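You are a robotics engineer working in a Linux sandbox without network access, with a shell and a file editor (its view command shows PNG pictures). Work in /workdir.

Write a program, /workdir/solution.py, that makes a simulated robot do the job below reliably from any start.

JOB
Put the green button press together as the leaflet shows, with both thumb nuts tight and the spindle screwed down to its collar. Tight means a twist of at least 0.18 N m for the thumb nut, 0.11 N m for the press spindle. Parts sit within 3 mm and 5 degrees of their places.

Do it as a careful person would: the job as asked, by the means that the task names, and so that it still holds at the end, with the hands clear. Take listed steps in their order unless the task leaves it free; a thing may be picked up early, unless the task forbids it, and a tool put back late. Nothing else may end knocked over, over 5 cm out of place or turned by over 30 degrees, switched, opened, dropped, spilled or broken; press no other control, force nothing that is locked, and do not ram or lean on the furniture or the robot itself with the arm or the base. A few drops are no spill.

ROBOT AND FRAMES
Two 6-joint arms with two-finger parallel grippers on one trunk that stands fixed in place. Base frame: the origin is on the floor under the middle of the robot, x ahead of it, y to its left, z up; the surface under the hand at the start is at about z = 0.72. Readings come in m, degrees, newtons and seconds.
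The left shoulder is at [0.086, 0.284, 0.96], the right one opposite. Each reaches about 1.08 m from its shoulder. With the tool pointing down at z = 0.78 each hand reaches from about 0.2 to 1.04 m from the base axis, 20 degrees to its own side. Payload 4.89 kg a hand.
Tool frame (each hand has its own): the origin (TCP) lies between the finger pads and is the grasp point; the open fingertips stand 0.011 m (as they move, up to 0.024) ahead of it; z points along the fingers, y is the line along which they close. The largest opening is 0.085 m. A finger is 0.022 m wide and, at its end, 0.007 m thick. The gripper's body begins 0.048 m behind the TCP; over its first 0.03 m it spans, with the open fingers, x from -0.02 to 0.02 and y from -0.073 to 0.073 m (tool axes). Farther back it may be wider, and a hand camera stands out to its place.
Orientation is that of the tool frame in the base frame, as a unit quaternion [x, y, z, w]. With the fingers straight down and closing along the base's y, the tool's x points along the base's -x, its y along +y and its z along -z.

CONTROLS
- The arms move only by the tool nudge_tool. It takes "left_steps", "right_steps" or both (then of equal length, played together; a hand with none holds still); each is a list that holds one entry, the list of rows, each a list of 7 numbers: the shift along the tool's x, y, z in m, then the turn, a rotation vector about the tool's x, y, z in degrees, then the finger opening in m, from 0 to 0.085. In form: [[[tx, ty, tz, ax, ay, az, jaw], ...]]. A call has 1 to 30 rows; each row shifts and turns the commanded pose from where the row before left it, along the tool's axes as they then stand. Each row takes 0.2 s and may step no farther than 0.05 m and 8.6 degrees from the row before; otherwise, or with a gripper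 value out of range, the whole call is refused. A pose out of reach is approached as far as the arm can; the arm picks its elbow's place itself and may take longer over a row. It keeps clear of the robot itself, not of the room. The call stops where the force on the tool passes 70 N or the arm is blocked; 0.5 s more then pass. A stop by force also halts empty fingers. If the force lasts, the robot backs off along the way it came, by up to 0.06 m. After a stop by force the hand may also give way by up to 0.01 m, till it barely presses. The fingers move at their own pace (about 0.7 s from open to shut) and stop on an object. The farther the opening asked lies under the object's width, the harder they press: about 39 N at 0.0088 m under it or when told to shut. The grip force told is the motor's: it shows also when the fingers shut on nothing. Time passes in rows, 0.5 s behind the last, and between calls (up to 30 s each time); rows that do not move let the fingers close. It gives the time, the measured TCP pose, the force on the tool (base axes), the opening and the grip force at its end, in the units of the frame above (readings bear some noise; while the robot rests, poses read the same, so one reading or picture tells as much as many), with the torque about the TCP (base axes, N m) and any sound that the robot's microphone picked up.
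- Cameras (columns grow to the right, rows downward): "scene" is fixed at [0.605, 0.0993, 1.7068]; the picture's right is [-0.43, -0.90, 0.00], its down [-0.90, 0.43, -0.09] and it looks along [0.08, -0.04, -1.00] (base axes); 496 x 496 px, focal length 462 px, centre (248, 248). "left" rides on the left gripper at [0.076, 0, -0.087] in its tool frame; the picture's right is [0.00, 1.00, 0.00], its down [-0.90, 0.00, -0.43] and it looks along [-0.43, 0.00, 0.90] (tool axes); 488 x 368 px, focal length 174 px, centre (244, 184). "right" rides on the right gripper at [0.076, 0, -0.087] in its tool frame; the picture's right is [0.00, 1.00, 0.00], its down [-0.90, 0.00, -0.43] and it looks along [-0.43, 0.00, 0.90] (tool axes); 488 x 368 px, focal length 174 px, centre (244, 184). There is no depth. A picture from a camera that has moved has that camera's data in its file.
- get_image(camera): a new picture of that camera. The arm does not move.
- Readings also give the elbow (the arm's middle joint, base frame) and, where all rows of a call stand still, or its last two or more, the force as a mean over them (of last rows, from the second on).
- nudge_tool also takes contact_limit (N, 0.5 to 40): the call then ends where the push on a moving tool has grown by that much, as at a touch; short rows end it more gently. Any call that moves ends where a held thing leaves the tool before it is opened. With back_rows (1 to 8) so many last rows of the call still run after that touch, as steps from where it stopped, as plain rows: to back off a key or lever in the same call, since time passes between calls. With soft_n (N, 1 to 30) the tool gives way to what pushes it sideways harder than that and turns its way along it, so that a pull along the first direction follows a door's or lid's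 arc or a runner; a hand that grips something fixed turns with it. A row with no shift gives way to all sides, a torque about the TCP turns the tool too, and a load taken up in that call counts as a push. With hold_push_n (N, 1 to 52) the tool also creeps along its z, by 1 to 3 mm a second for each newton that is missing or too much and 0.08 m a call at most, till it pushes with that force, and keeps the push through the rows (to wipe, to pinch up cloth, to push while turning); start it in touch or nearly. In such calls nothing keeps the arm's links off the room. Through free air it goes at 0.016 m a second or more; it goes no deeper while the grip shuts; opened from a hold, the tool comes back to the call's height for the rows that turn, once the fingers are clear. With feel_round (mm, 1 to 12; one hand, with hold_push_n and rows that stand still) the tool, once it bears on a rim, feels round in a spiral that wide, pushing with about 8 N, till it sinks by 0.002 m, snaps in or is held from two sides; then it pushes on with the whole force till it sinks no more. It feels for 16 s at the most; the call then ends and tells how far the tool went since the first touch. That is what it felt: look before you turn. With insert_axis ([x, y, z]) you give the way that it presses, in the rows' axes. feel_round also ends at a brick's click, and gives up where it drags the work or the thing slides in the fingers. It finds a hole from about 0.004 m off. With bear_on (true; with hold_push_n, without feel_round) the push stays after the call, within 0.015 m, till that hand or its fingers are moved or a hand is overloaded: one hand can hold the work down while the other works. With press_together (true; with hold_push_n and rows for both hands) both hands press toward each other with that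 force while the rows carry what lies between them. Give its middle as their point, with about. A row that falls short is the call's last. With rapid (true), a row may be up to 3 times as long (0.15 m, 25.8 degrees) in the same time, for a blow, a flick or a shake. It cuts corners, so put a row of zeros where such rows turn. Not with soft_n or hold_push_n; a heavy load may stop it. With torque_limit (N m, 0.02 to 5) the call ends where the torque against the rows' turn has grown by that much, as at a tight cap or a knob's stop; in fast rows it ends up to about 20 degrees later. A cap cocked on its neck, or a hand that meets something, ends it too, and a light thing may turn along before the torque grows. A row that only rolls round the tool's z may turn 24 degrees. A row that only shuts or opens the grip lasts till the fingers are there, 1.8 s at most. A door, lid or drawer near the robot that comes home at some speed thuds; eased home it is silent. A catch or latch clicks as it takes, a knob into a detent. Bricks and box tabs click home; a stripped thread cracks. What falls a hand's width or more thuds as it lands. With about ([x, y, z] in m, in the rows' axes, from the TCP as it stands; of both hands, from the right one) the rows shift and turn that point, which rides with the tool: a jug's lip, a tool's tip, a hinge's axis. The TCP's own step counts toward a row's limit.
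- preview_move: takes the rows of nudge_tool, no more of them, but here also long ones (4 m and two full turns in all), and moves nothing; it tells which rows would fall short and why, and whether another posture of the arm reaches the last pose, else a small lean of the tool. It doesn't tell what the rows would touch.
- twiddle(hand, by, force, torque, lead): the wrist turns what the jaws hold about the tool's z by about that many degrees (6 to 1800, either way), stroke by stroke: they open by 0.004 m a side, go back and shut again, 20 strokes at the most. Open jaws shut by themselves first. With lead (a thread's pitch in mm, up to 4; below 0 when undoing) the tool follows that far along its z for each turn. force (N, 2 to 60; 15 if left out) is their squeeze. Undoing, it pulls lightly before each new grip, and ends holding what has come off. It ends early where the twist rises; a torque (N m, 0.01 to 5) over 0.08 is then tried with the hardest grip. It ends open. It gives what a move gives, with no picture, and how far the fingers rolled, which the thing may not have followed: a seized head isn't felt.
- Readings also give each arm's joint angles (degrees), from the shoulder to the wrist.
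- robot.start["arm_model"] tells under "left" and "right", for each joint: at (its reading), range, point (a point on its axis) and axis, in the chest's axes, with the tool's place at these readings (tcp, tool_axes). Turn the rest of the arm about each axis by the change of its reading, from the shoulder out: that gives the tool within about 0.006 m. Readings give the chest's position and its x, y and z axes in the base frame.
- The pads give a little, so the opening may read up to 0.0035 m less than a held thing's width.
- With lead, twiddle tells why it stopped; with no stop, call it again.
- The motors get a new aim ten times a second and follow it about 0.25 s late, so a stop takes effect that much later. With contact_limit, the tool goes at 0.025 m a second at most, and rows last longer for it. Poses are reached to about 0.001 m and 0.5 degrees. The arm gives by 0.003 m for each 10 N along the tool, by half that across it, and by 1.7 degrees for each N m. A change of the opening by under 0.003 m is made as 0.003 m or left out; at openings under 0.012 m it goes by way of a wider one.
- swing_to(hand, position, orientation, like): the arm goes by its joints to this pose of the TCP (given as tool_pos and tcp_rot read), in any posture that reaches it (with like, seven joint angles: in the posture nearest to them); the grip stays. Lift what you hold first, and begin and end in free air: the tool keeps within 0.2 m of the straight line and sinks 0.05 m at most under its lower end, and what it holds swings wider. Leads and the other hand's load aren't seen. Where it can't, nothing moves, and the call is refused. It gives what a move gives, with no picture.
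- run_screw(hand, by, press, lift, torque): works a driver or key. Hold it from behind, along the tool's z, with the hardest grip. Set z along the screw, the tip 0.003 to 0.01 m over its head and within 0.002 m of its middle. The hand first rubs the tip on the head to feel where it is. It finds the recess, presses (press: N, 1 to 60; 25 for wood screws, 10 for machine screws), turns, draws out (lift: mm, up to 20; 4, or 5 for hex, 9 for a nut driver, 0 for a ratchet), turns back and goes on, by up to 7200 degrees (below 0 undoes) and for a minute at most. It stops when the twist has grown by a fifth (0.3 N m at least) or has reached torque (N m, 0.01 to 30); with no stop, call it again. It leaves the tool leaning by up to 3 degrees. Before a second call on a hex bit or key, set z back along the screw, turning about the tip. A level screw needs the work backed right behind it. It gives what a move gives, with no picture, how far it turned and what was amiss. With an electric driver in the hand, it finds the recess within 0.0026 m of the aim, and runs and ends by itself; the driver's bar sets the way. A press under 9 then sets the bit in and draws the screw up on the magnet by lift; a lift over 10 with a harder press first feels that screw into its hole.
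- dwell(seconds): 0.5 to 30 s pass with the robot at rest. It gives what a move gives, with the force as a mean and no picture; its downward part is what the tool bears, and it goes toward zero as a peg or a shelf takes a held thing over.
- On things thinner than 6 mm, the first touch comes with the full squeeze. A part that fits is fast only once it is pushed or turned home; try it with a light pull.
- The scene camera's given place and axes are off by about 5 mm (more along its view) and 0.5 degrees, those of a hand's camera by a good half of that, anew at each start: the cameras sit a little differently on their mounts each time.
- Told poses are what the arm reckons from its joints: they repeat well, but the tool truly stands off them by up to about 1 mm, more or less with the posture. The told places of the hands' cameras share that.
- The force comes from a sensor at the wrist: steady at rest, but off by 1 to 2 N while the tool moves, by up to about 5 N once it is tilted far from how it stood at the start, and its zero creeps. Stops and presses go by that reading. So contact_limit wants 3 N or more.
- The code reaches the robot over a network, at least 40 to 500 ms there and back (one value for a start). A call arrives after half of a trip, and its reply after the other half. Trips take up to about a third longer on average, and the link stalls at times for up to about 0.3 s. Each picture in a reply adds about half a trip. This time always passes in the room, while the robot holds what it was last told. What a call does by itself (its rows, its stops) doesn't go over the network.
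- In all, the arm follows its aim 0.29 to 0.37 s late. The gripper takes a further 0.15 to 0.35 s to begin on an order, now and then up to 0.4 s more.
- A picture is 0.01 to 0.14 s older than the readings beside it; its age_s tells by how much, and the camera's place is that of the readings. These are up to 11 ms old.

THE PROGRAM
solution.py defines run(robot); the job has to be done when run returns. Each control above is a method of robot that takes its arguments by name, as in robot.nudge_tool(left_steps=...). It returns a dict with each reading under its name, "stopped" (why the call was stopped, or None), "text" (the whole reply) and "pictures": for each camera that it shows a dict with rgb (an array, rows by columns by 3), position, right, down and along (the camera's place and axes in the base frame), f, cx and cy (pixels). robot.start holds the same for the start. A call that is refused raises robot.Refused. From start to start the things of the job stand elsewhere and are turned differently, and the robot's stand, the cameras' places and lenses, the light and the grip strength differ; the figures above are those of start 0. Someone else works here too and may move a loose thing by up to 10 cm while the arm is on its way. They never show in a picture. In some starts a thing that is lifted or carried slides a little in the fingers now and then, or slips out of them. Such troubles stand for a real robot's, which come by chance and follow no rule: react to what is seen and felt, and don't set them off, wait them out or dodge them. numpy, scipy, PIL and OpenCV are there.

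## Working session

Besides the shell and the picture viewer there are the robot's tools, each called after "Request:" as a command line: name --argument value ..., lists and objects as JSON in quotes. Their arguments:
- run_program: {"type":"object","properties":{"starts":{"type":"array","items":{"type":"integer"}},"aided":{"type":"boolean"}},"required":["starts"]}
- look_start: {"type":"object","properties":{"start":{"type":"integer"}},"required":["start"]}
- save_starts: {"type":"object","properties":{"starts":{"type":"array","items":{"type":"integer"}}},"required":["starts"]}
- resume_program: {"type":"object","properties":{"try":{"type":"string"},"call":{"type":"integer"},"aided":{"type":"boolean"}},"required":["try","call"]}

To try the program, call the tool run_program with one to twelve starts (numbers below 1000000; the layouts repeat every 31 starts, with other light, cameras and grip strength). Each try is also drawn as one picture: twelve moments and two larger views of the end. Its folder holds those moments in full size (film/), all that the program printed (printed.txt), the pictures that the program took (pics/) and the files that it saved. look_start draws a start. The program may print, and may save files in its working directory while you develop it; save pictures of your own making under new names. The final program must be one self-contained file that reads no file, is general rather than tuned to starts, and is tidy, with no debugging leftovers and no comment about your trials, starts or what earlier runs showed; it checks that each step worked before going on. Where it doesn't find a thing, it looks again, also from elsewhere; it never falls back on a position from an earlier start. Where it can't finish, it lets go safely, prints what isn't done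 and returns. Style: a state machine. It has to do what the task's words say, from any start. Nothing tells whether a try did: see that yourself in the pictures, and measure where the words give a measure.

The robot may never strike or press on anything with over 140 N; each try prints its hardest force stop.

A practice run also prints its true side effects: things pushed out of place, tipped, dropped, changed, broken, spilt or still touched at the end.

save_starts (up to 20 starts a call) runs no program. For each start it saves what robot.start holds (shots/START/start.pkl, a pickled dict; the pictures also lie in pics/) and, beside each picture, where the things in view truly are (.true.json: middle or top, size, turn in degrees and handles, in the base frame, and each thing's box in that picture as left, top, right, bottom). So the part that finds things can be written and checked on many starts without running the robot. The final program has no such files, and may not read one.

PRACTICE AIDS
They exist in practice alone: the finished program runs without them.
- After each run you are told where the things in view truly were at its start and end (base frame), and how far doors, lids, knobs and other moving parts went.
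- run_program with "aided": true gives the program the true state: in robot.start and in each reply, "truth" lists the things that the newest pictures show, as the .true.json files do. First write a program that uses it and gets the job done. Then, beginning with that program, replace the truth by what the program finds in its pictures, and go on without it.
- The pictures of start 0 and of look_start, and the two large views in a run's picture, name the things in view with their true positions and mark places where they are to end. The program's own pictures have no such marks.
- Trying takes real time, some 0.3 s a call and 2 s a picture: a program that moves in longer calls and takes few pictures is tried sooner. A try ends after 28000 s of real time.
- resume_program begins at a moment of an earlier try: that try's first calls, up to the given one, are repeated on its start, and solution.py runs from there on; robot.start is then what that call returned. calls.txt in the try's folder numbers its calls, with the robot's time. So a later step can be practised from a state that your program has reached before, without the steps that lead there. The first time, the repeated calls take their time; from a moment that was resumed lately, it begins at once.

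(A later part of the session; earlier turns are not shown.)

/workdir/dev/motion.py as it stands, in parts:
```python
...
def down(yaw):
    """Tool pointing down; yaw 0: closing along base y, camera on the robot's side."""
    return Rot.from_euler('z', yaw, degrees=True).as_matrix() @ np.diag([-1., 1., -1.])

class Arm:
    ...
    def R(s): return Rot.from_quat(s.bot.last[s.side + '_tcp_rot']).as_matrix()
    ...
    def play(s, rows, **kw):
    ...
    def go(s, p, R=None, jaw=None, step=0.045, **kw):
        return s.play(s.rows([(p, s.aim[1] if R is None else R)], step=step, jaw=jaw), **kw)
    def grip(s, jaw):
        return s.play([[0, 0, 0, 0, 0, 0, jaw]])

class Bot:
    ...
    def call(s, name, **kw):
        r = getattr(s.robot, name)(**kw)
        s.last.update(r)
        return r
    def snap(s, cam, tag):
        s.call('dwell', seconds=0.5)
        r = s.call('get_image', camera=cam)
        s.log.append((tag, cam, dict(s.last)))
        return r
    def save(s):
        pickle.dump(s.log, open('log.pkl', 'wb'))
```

```bash
cd /workdir; cat runs/009_start0/out.txt | cut -c1-420
```

```text
lower die grip 0.034 [ 0.7387 -0.1367  0.7549]
   (0, 0) [-0.1  0.5] bottom 0.7414 [-0.2, 0.2, -1.9] True
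   (-2.4, 0) [-3.   0.5] bottom 0.7419 [0.2, 0.1, 0.7] True
   (-1.6, 0) [-1.7  0.4] bottom 0.7421 [0.2, 0.1, 0.0] True
   (-0.8, 0) [-1.5  0.7] bottom 0.7421 [0.4, 0.2, 0.3] True
   (0.8, 0) [1.1 0.2] bottom 0.7323 [-0.5, 0.0, 0.0] True
   (1.6, 0) [1.  0.3] bottom 0.7321 [-0.7, -0.5, 1.0] True
   (2.4, 0) [1.8 1.1] bottom 0.7415 [-1.4, 0.4, -0.7] True
   (0, -2.4) [-0.1 -2.6] bottom 0.7419 [-0.4, 0.1, 0.5] True
   (0, -1.6) [-0.1 -2.6] bottom 0.7419 [0.0, 0.3, 0.8] True
   (0, -0.8) [0.1 0.1] bottom 0.732 [-0.5, 0.3, 0.9] True
   (0, 0.8) [0.1 0.1] bottom 0.7404 [0.8, 0.2, -2.2] True
   (0, 1.6) [-0.2  0.9] bottom 0.7419 [-0.8, -0.3, -1.8] True
   (0, 2.4) [0.2 1. ] bottom 0.7418 [-0.4, -1.6, 0.6] True
  feel 5.5 [ 1.2 -0.4] bottom 0.7322 [-0.1, -0.1, 0.6] the right tool went since the first touch: [-0.0006, -0.0032, -0.0099] | stopped in row 2 (right hand): it sank and bears again, or is held from two sides; the commanded pose is now the measured one
  end [ 1.2 -0.4] bottom 0.7322 [0.0, -0.3, 0.9] [0.03, -0.04, 0.0]

[{'name': 'lower die', 'centre': [0.785, 0.075, 0.749], 'size': [0.034, 0.034, 0.034], 'yaw': 42.0, 'tilt': 0, 'foot_top_z': [0.732, 0.766]}]
die ring grip 0.0367 [0.6432 0.1354 0.7484]
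   (0, 0) [ 0.2 -0.1] bottom 0.7563 [-0.2, 0.1, 0.6] True
   (-2.4, 0) [-1.5 -0.1] bottom 0.7643 [-0.4, 0.5, -1.7] True
   (-1.6, 0) [-1.7  0.2] bottom 0.7643 [0.9, 0.0, -2.0] True
   (-0.8, 0) [-1.4  0.2] bottom 0.7565 [0.0, -0.2, 1.2] True
   (0.8, 0) [ 0.1 -0.3] bottom 0.7562 [0.1, 0.4, 0.5] True
   (1.6, 0) [ 0.7 -0.3] bottom 0.7647 [0.2, 0.2, -1.8] True
   (2.4, 0) [ 2.8 -0.3] bottom 0.7665 [-0.2, 0.3, 0.3] True
   (0, -2.4) [ 0.6 -2. ] bottom 0.7658 [-0.3, 0.1, -1.9] True
   (0, -1.6) [ 0.5 -1.4] bottom 0.764 [-0.6, 1.0, -1.4] True
   (0, -0.8) [ 0.5 -0.3] bottom 0.7564 [0.1, 0.1, 0.3] True
   (0, 0.8) [0.2 0.7] bottom 0.7639 [0.4, 0.0, -2.2] True
   (0, 1.6) [0.2 1.3] bottom 0.764 [0.0, -0.2, -1.9] True
   (0, 2.4) [0.4 2.3] bottom 0.7648 [-0.9, -0.6, -0.5] True
  feel 3.4 [0.9 0.6] bottom 0.7565 [-0.8, -0.4, 0.7] the left tool went since the first touch: [-0.0009, -0.0004, -0.0088] | stopped in row 2 (left hand): it sank and bears again, or is held from two sides; the commanded pose is now the measured one
  end [0.8 0.5] bottom 0.7565 [-0.5, -0.2, 0.8] [0.01, -0.08, 0.01]

[{'name': 'die ring', 'centre': [0.786, 0.075, 0.767], 'size': [0.038, 0.038, 0.022], 'yaw': -60.0, 'tilt': 0, 'foot_top_z': [0.756, 0.778]}]
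die spring grip 0.0241 [0.6462 0.2194 0.7805]
   (0, 0) [0.5 0.4] bottom 0.8111 [0.1, 0.1, -0.7] False
   (-2.4, 0) [-1.7  0.4] bottom 0.8306 [0.5, -0.5, -0.7] True
   (-1.6, 0) [-0.6 -0.1] bottom 0.8159 [1.1, -0.5, -1.1] True
   (-0.8, 0) [-0.3  0. ] bottom 0.8109 [-0.2, -0.3, -0.2] False
   (0.8, 0) [ 0.3 -0.1] bottom 0.81 [-0.2, 0.2, -0.4] False
   (1.6, 0) [0.8 0. ] bottom 0.8302 [-0.3, 0.5, -1.0] True
   (2.4, 0) [2.8 0.1] bottom 0.8322 [0.7, 0.1, 0.7] True
   (0, -2.4) [ 0.4 -1.4] bottom 0.8303 [-0.5, 1.1, -0.6] True
   (0, -1.6) [ 0.4 -0.8] bottom 0.8112 [0.7, -0.3, -0.7] False
   (0, -0.8) [ 0.7 -0.5] bottom 0.8107 [-0.3, 0.1, -0.6] False
   (0, 0.8) [0.4 0.7] bottom 0.8226 [0.0, -0.4, -1.7] True
   (0, 1.6) [0.6 1.7] bottom 0.8308 [-0.1, -1.4, -0.7] True
   (0, 2.4) [1.  2.8] bottom 0.832 [-0.2, -0.3, 0.8] True
  feel 14.6 [-0.3  0.1] bottom 0.7468 [0.1, 0.0, 0.9] the left tool went since the first touch: [-0.0015, -0.0001, 0.0] | stopped in row 2 (left hand): it sank and bears again, or is held from two sides; the commanded pose is now the measured one
  end [-0.3  0.1] bottom 0.7468 [-1.9, 0.4, 1.7] [0.0, -0.11, 0.01]

[{'name': 'die spring', 'centre': [0.683, 0.302, 0.746], 'size': [0.024, 0.024, 0.052], 'yaw': 93.0, 'tilt': 0, 'foot_top_z': [0.72, 0.772]}, {'name': 'die spring', 'centre': [0.784, 0.135, 0.768], 'size': [0.024, 0.024, 0.052], 'yaw': -172.0, 'tilt': 0, 'foot_top_z': [0.742, 0.794]}]
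die spring grip 0.0241 [0.6826 0.3016 0.7806]
   (0, 0) [0.2 0.3] bottom 0.8109 [-0.5, -0.4, -0.3] False
   (-2.4, 0) [-1.4  0.1] bottom 0.8297 [0.2, 0.5, -1.4] True
   (-1.6, 0) [-1.3  0.1] bottom 0.8115 [2.7, -1.2, 0.7] False
   (-0.8, 0) [-0.7  0.2] bottom 0.8105 [0.1, 0.2, -0.6] False
   (0.8, 0) [0.1 0. ] bottom 0.8303 [0.1, 0.1, -1.0] True
   (1.6, 0) [ 1.9 -0.1] bottom 0.8321 [0.0, 0.3, 0.7] True
   (2.4, 0) [ 2.  -0.5] bottom 0.8534 [0.2, -0.1, -1.0] True
   (0, -2.4) [ 0.2 -2.9] bottom 0.832 [0.1, -0.2, 0.3] True
   (0, -1.6) [ 0.3 -1.7] bottom 0.8309 [-0.4, 0.9, -0.3] True
   (0, -0.8) [ 0.4 -1.3] bottom 0.8307 [-0.4, 1.2, -0.6] True
   (0, 0.8) [ 0.5 -0.1] bottom 0.8109 [-2.6, -0.5, -0.5] False
   (0, 1.6) [0.6 1.6] bottom 0.8309 [-1.0, -1.1, -0.3] True
   (0, 2.4) [1.2 2.6] bottom 0.8321 [0.0, 0.5, 0.9] True
  feel 9.8 [0.2 0.2] bottom 0.752 [-0.5, 0.0, -1.3] the left tool went since the first touch: [-0.0017, -0.0016, -0.08]
  end [ 0.  -0.1] bottom 0.7469 [-0.3, 0.6, -0.1] [-0.06, -0.06, 0.0]

[{'name': 'die spring', 'centre': [0.785, 0.014, 0.768], 'size': [0.024, 0.024, 0.052], 'yaw': 95.0, 'tilt': 0, 'foot_top_z': [0.742, 0.794]}, {'name': 'die spring', 'centre': [0.784, 0.135, 0.768], 'size': [0.024, 0.024, 0.052], 'yaw': -172.0, 'tilt': 0, 'foot_top_z': [0.742, 0.794]}]
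ram plate grip 0.036 [0.794  0.2837 0.7455]
   (0, 0) [0.3 0.8] bottom 0.8099 [0.0, -0.2, -1.2] False
   (-2.4, 0) [-2.3  0.8] bottom 0.8321 [0.4, 0.5, -1.2] True
   (-1.6, 0) [-0.6  0. ] bottom 0.8229 [0.5, 0.2, -1.9] True
   (-0.8, 0) [-0.5 -0.4] bottom 0.8316 [0.5, 0.3, -2.0] True
   (0.8, 0) [0.7 0.2] bottom 0.8104 [-0.1, 0.4, -1.5] False
   (1.6, 0) [ 2.2 -0.3] bottom 0.8323 [0.0, 0.4, -2.1] True
   (2.4, 0) [ 2.9 -0.4] bottom 0.8321 [-0.5, 0.3, 0.6] True
   (0, -2.4) [ 0.3 -2.4] bottom 0.8322 [-0.2, 0.1, 0.0] True
   (0, -1.6) [ 0.5 -2.1] bottom 0.8321 [0.3, 0.0, -0.1] True
   (0, -0.8) [ 0.2 -0.2] bottom 0.8105 [0.2, 0.2, -1.1] False
   (0, 0.8) [0.7 0.8] bottom 0.8118 [0.0, 0.7, -1.2] False
   (0, 1.6) [0.7 0.8] bottom 0.8106 [0.4, 0.2, -1.1] False
   (0, 2.4) [0.5 2.4] bottom 0.832 [-0.3, 0.4, 1.2] True
  feel 7.3 [0.1 0. ] bottom 0.7939 [-0.8, 0.7, -0.2] the left tool went since the first touch: [-0.0022, -0.0019, -0.0379] | stopped in row 2 (left hand): it sank and bears again, or is held from two sides; the commanded pose is now the measured one
  end [0.1 0. ] bottom 0.7939 [0.2, 0.3, -0.2] [0.02, 0.02, -0.01]

[{'name': 'ram plate', 'centre': [0.785, 0.074, 0.8], 'size': [0.16, 0.036, 0.012], 'yaw': -89.0, 'tilt': 0, 'foot_top_z': [0.794, 0.806]}]
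upper die grip 0.0299 [0.6156 0.0513 0.7672]
   (0, 0) [-0.2 -0.9] bottom 0.7895 [-0.5, 0.2, -1.0] False
   (-2.4, 0) [-2.2 -0.9] bottom 0.806 [0.0, 0.1, -0.2] True
   (-1.6, 0) [-1.9  0.2] bottom 0.806 [-0.5, 0.0, 0.2] True
   (-0.8, 0) [-1.2  0.1] bottom 0.7896 [-0.2, -0.2, -1.6] False
   (0.8, 0) [0.2 0.2] bottom 0.7891 [-0.2, 0.1, -1.3] False
   (1.6, 0) [ 0.7 -0.3] bottom 0.7894 [-0.3, 0.1, -1.1] False
   (2.4, 0) [2.5 0.5] bottom 0.8061 [-0.8, 0.1, -0.5] True
   (0, -2.4) [-0.4 -2.6] bottom 0.8061 [-0.7, -0.1, 0.8] True
   (0, -1.6) [ 0.  -1.4] bottom 0.7892 [-0.1, 0.2, -1.2] False
   (0, -0.8) [-0.4 -1. ] bottom 0.7894 [-0.1, -0.2, -1.1] False
   (0, 0.8) [-0.5  0.5] bottom 0.7889 [-0.3, -0.2, -1.0] False
   (0, 1.6) [-0.7  2. ] bottom 0.8058 [-0.5, 0.4, 0.0] True
   (0, 2.4) [-0.2  3.2] bottom 0.8059 [-0.3, -0.3, 0.5] True
  feel 19.2 [-1.6  0.3] bottom 0.7824 [6.2, 3.9, 6.5] the right tool went since the first touch: [-0.0026, -0.0007, 0.0]
  end [-1.5  0.2] bottom 0.7824 [0.3, 0.9, 0.8] [-0.03, -0.02, -0.04]

[{'name': 'upper die', 'centre': [0.784, 0.075, 0.799], 'size': [0.03, 0.03, 0.034], 'yaw': -94.0, 'tilt': 0, 'foot_top_z': [0.782, 0.816]}]
press bridge grip 0.036 [0.9156 0.1645 0.7471]
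   (0, 0) [ 0.5 -0.3] bottom 0.8381 [0.3, 1.4, -3.2] True
   (-2.4, 0) [-2.  -0.9] bottom 0.8556 [0.3, 0.1, -2.0] True
   (-1.6, 0) [-0.7  0.2] bottom 0.8479 [0.7, 0.3, -2.5] True
   (-0.8, 0) [-0.9 -0.5] bottom 0.8541 [0.7, 0.1, -3.6] True
   (0.8, 0) [ 0.1 -0.3] bottom 0.832 [-0.1, 0.4, -1.9] True
   (1.6, 0) [1.1 0.1] bottom 0.8551 [-0.4, 0.5, -2.3] True
   (2.4, 0) [ 2.3 -0.1] bottom 0.8555 [0.1, 0.3, -2.1] True
   (0, -2.4) [-0.1 -2.5] bottom 0.8555 [-0.2, 0.0, -1.8] True
   (0, -1.6) [-0.4 -1.3] bottom 0.8554 [-0.1, 0.0, -2.5] True
   (0, -0.8) [-0.3 -1.4] bottom 0.8553 [0.2, 0.3, -2.8] True
   (0, 0.8) [-0.3  0.5] bottom 0.832 [-0.4, -0.1, -2.3] True
   (0, 1.6) [-0.5  1. ] bottom 0.832 [0.6, 0.4, -2.0] True
   (0, 2.4) [-0.3  2.6] bottom 0.8555 [-0.1, 0.0, -2.0] True
  feel 4.3 [0.8 1.3] bottom 0.8319 [-0.2, 0.2, -1.6] the left tool went since the first touch: [-0.0007, -0.0004, -0.0233] | stopped in row 2 (left hand): it sank and bears again, or is held from two sides; the commanded pose is now the measured one
  end [0.9 1.3] bottom 0.8319 [-0.5, 0.0, -1.8] [0.0, -0.05, -0.02]

[{'name': 'press bridge', 'centre': [0.786, 0.076, 0.842], 'size': [0.16, 0.036, 0.02], 'yaw': 90.0, 'tilt': 0, 'foot_top_z': [0.832, 0.852]}]
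```

```bash
cd /workdir
cat > dev/e7.py <<'E'
def tipz(w): return 0.011 + 0.0572*math.sqrt(1-((w/2-0.005)/0.0572)**2) - 0.0432
def run(robot):
    b = Bot(robot)
    f=open('out.txt','w',buffering=1)
    def P(*a): print(*a, file=f)
    def brief(r): return ' | '.join(l for l in r['text'].split('\n') if not l.startswith(('left_','right_','chest','time_s','left joints','right joints')))
    def state(tag,a,r): P(tag,r['time_s'],a.p,round(Rot.from_matrix(a.R@down(0).T).as_rotvec(degrees=True)[2],1),r[a.side+'_contact_force'],r[a.side+'_moment'],r[a.side+'_width'],brief(r))
    base=np.array([0.785,0.075]); ax=np.array([0,1.0])
    a=b.R
    for k,(c,xy) in enumerate((((0.615,-0.137),base-0.06*ax),((0.897,-0.154),base+0.06*ax))):
        w=0.03; h=0.006+tipz(w)
        a.go([*c,0.93],down(0),jaw=0.05); a.go([*c,0.72+h]); r=a.grip(0); h=a.p[2]-0.72; state('grip',a,r)
        a.go([*c,0.91]); a.go([*xy,0.91],down(-30))
        b.snap('right','nut over')
        if k==0:
            for d in [(0,0),(1,0),(2,0),(3,0),(-1,0),(-2,0),(-3,0),(0,0)]:
                q=xy+np.array(d)/1000
                a.go([*q,0.86+h])
                r=a.go([*q,0.84+h],step=0.003,contact_limit=4)
                P('  ',d,np.round((a.p[:2]-xy)*1000,1),'bottom',round(a.p[2]-h,4),r[a.side+'_contact_force'],brief(r)[:60])
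                if abs(a.p[2]-h-0.8555)>0.001: break
                a.go([*q,0.86+h])
        q=xy+(0.0015,0.0015)
        if k==1:
            a.go([*q,0.86+h]); r=a.go([*q,0.84+h],step=0.003,contact_limit=4); state('touch',a,r); P(a.p[2]-h)
        r=a.play([[0,0,0,0,0,0,0]]*2,hold_push_n=6,feel_round=4); state('feel',a,r); P(a.p[2]-h)
        b.snap('right','nut on')
        if k==0:
            r=a.play([[0,0,0,0,0,15,0]]*8,hold_push_n=5); state('turn',a,r); P(a.p[2]-h)
        for i in range(6):
            r=b.call('twiddle',hand='right',by=720,force=15,torque=0.25,lead=1.25); state('twiddle',a,r); P(a.p[2]-h)
            b.snap('right','tw'); P([(t['centre'],t['yaw'],t['tilt']) for t in b.last['truth'] if t['name']=='thumb nut'])
            if 'twist' in brief(r) or r['stopped']: break
        a.aim=(a.p,a.R); a.jaw=0.05
        a.go([*a.p[:2],0.93]); a.go([0.7,-0.1,0.93],down(0))
    for yaw,p in ((0,(0.70,0.02,0.80)),(90,(0.69,0.02,0.79)),(-60,(0.69,0.02,0.79)),(0,(0.66,0.02,0.77))):
        a.go([*p[:2],0.9],down(yaw),jaw=0.085); a.go(p); b.snap('right','spindle'); a.go([*p[:2],0.9])
    b.save()
E
cat dev/motion.py dev/e7.py > solution.py; tail -2 runs/009_start0/calls.txt
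```

```text
433 667.8 s get_image
434 671.1 s nudge_tool
```

Request:
resume_program --try "runs/009_start0" --call 434 --aided true

```text
start 0: the program ran to its end; ended at 1114 s after 89 calls; force stops 0; side effects: none; picture: runs/010_start0/film.png
truly, at the start (base frame, m): lower die middle [0.739, -0.137, 0.737], turned 42.0 degrees; die ring middle [0.644, 0.135, 0.731], turned -59.0 degrees; die spring middle [0.683, 0.302, 0.746], turned 93.0 degrees; die spring middle [0.646, 0.219, 0.746], turned -175.0 degrees; ram plate middle [0.794, 0.283, 0.726], turned -91.0 degrees; upper die middle [0.616, 0.052, 0.737], turned -95.0 degrees; press bridge middle [0.917, 0.165, 0.73], turned 114.0 degrees; thumb nut middle [0.897, -0.154, 0.727], turned 64.0 degrees; thumb nut middle [0.615, -0.137, 0.727], turned 125.0 degrees; press spindle middle [0.707, 0.03, 0.736], turned -30.0 degrees; large flower button middle [0.705, -0.319, 0.724], turned 106.0 degrees; large flower button middle [0.789, -0.321, 0.724], turned -125.0 degrees; brooch back middle [0.69, -0.44, 0.735], turned -95.0 degrees; large flower button middle [0.876, -0.32, 0.724], turned 4.0 degrees; spindle block middle [0.875, -0.055, 0.74], turned -90.0 degrees; press base middle [0.785, 0.075, 0.788], turned -90.0 degrees
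truly, at the end (base frame, m): lower die middle [0.785, 0.075, 0.749], turned 44.0 degrees; die ring middle [0.785, 0.075, 0.767], turned -59.0 degrees; die spring middle [0.785, 0.015, 0.768], turned 95.0 degrees; die spring middle [0.784, 0.135, 0.768], turned -172.0 degrees; ram plate middle [0.785, 0.075, 0.8], turned -90.0 degrees; upper die middle [0.785, 0.075, 0.799], turned -98.0 degrees; press bridge middle [0.784, 0.075, 0.842], turned 90.0 degrees; thumb nut middle [0.784, 0.135, 0.855], turned 154.0 degrees; thumb nut middle [0.785, 0.015, 0.855], turned -139.0 degrees; press spindle middle [0.707, 0.03, 0.736], turned -30.0 degrees; press base middle [0.784, 0.075, 0.788], turned -90.0 degrees; spindle block middle [0.875, -0.055, 0.74], turned -90.0 degrees; large flower button middle [0.705, -0.319, 0.724], turned 106.0 degrees; large flower button middle [0.789, -0.321, 0.724], turned -125.0 degrees; press leaflet middle [1.08, 0.086, 0.853], turned -90.0 degrees; large flower button middle [0.876, -0.32, 0.724], turned 4.0 degrees
```

```bash
cd /workdir; ls runs | tail -1; cat runs/010*/out.txt | cut -c1-500
```

```text
010_start0
grip 675.5 [ 0.6151 -0.1372  0.7496] -0.1 [-0.8, -0.4, 0.0] [0.03, -0.09, 0.0] 0.0299 
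   (0, 0) [ 0.1 -0.6] bottom 0.8547 [-0.4, 0.2, 0.0] stopped in row 4 (right hand): the force on the tool changed
   (1, 0) [ 0.5 -0.8] bottom 0.8553 [-1.0, 0.0, 0.4] stopped in row 3 (right hand): the force on the tool changed
   (2, 0) [ 1.4 -1.1] bottom 0.8553 [-2.9, -2.8, 0.3] stopped in row 4 (right hand): the force on the tool changed
   (3, 0) [3.2 1.2] bottom 0.8558 [-0.1, 0.1, -0.1] stopped in row 4 (right hand): the force on the tool changed
   (-1, 0) [ 0.4 -1.1] bottom 0.8552 [2.0, -0.6, -0.2] stopped in row 4 (right hand): the force on the tool changed
   (-2, 0) [-0.2 -0.3] bottom 0.8552 [1.2, -0.5, 0.1] stopped in row 5 (right hand): the force on the tool changed
   (-3, 0) [-3.1  0.9] bottom 0.8554 [-0.4, 0.1, 0.2] stopped in row 4 (right hand): the force on the tool changed
   (0, 0) [-0.6 -0.9] bottom 0.8549 [-0.3, -0.4, 0.1] stopped in row 4 (right hand): the force on the tool changed
feel 725.9 [0.7852 0.0144 0.8838] -29.5 [-7.7, -5.4, 3.0] [0.01, -0.06, 0.0] 0.0289 the right tool went since the first touch: [0.0001, 0.0, -0.0009]
0.8542
turn 730.0 [0.7854 0.0144 0.8834] -149.4 [-7.3, -5.7, 3.4] [0.09, 0.17, 0.03] 0.0289 
0.8537999999999999
twiddle 793.1 [0.7849 0.0145 0.8805] 30.5 [-0.7, 0.2, -0.4] [-0.03, -0.09, 0.0] 0.0445 fingers rolled: 720.0 | strokes: 6
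0.8508999999999999
[([0.897, -0.154, 0.727], 64.0, 0), ([0.785, 0.015, 0.86], -14.0, 0)]
twiddle 849.1 [0.785  0.0146 0.8767] 30.2 [-0.2, -0.2, -0.3] [0.04, -0.02, 0.0] 0.0445 fingers rolled: 720.0 | strokes: 6
0.8471
[([0.897, -0.154, 0.727], 64.0, 0), ([0.785, 0.015, 0.857], -15.0, 0)]
twiddle 890.9 [0.7841 0.0151 0.8733] -33.6 [-0.3, -0.3, -0.1] [0.05, -0.08, -0.01] 0.0439 fingers rolled: 464.0 | strokes: 5 | stopped: the twist at the wrist rose to the torque asked for
0.8436999999999999
[([0.897, -0.154, 0.727], 64.0, 0), ([0.785, 0.015, 0.855], -140.0, 0)]
grip 900.2 [ 0.8962 -0.1545  0.75  ] -0.5 [-0.8, 0.0, -0.3] [-0.01, -0.1, -0.01] 0.0299 
touch 908.4 [0.7864 0.1317 0.8852] -27.9 [-0.3, 0.0, 0.3] [0.07, -0.03, -0.02] 0.0299 stopped in row 7 (right hand): the force on the tool changed by as much as was asked; the commanded pose now lies on the row's line, as far along as the tool got
0.8552
feel 915.3 [0.7833 0.1345 0.8845] -28.2 [1.3, 1.3, 1.0] [0.0, -0.08, -0.03] 0.0296 right hand out of reach, approached as far as the arm can: row 2 (row 2: joint 3 at its end (1 is at the shoulder); short by 0.0 m and 0.0 degrees) | the right tool went since the first touch: [-0.0034, 0.0032, -0.0008] | stopped in row 2 (right hand): it sank and bears again, or is held from two sides; the commanded pose is now the measured one
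0.8544999999999999
twiddle 970.0 [0.7839 0.1341 0.8817] -28.2 [0.0, -0.3, -0.5] [0.04, -0.01, -0.02] 0.0445 fingers rolled: 720.0 | strokes: 6
0.8517
[([0.784, 0.135, 0.86], 40.0, 0), ([0.785, 0.015, 0.855], -139.0, 0)]
twiddle 1026.4 [0.784  0.1352 0.8788] -28.2 [0.1, -0.4, -0.5] [0.03, 0.0, -0.03] 0.0445 fingers rolled: 720.0 | strokes: 6
0.8488
[([0.784, 0.135, 0.858], 46.0, 0), ([0.785, 0.015, 0.855], -139.0, 0)]
twiddle 1080.2 [0.7838 0.1347 0.8772] -40.6 [-0.4, -0.3, -0.5] [0.03, -0.07, -0.01] 0.0445 fingers rolled: 574.0 | strokes: 6 | stopped: the twist at the wrist rose to the torque asked for
0.8472
[([0.784, 0.135, 0.855], 154.0, 0), ([0.785, 0.015, 0.855], -139.0, 0)]
```

```bash
cd /workdir
python3 -c "
import pickle,cv2,numpy as np
L=pickle.load(open('runs/010_start0/log.pkl','rb'))
I=[l[2]['pictures'][l[1]]['rgb'][:,:,::-1] for l in L]
print([l[0] for l in L])
a=[cv2.resize(i[120:280,164:324],None,fx=3,fy=3,interpolation=cv2.INTER_CUBIC) for i in I[-4:]]
b=[cv2.resize(I[k][120:280,164:324],None,fx=3,fy=3,interpolation=cv2.INTER_CUBIC) for k in (0,1,4,9)]
cv2.imwrite('tmp/m.png',np.vstack([np.hstack(a),np.hstack(b)]))
f=cv2.imread('runs/010_start0/film.png'); print(f.shape)
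"; tail -1 runs/010_start0/calls.txt
```

```text
['nut over', 'nut on', 'tw', 'tw', 'tw', 'nut over', 'nut on', 'tw', 'tw', 'tw', 'spindle', 'spindle', 'spindle', 'spindle']
(1000, 1280, 3)
523 1114.1 s nudge_tool
```

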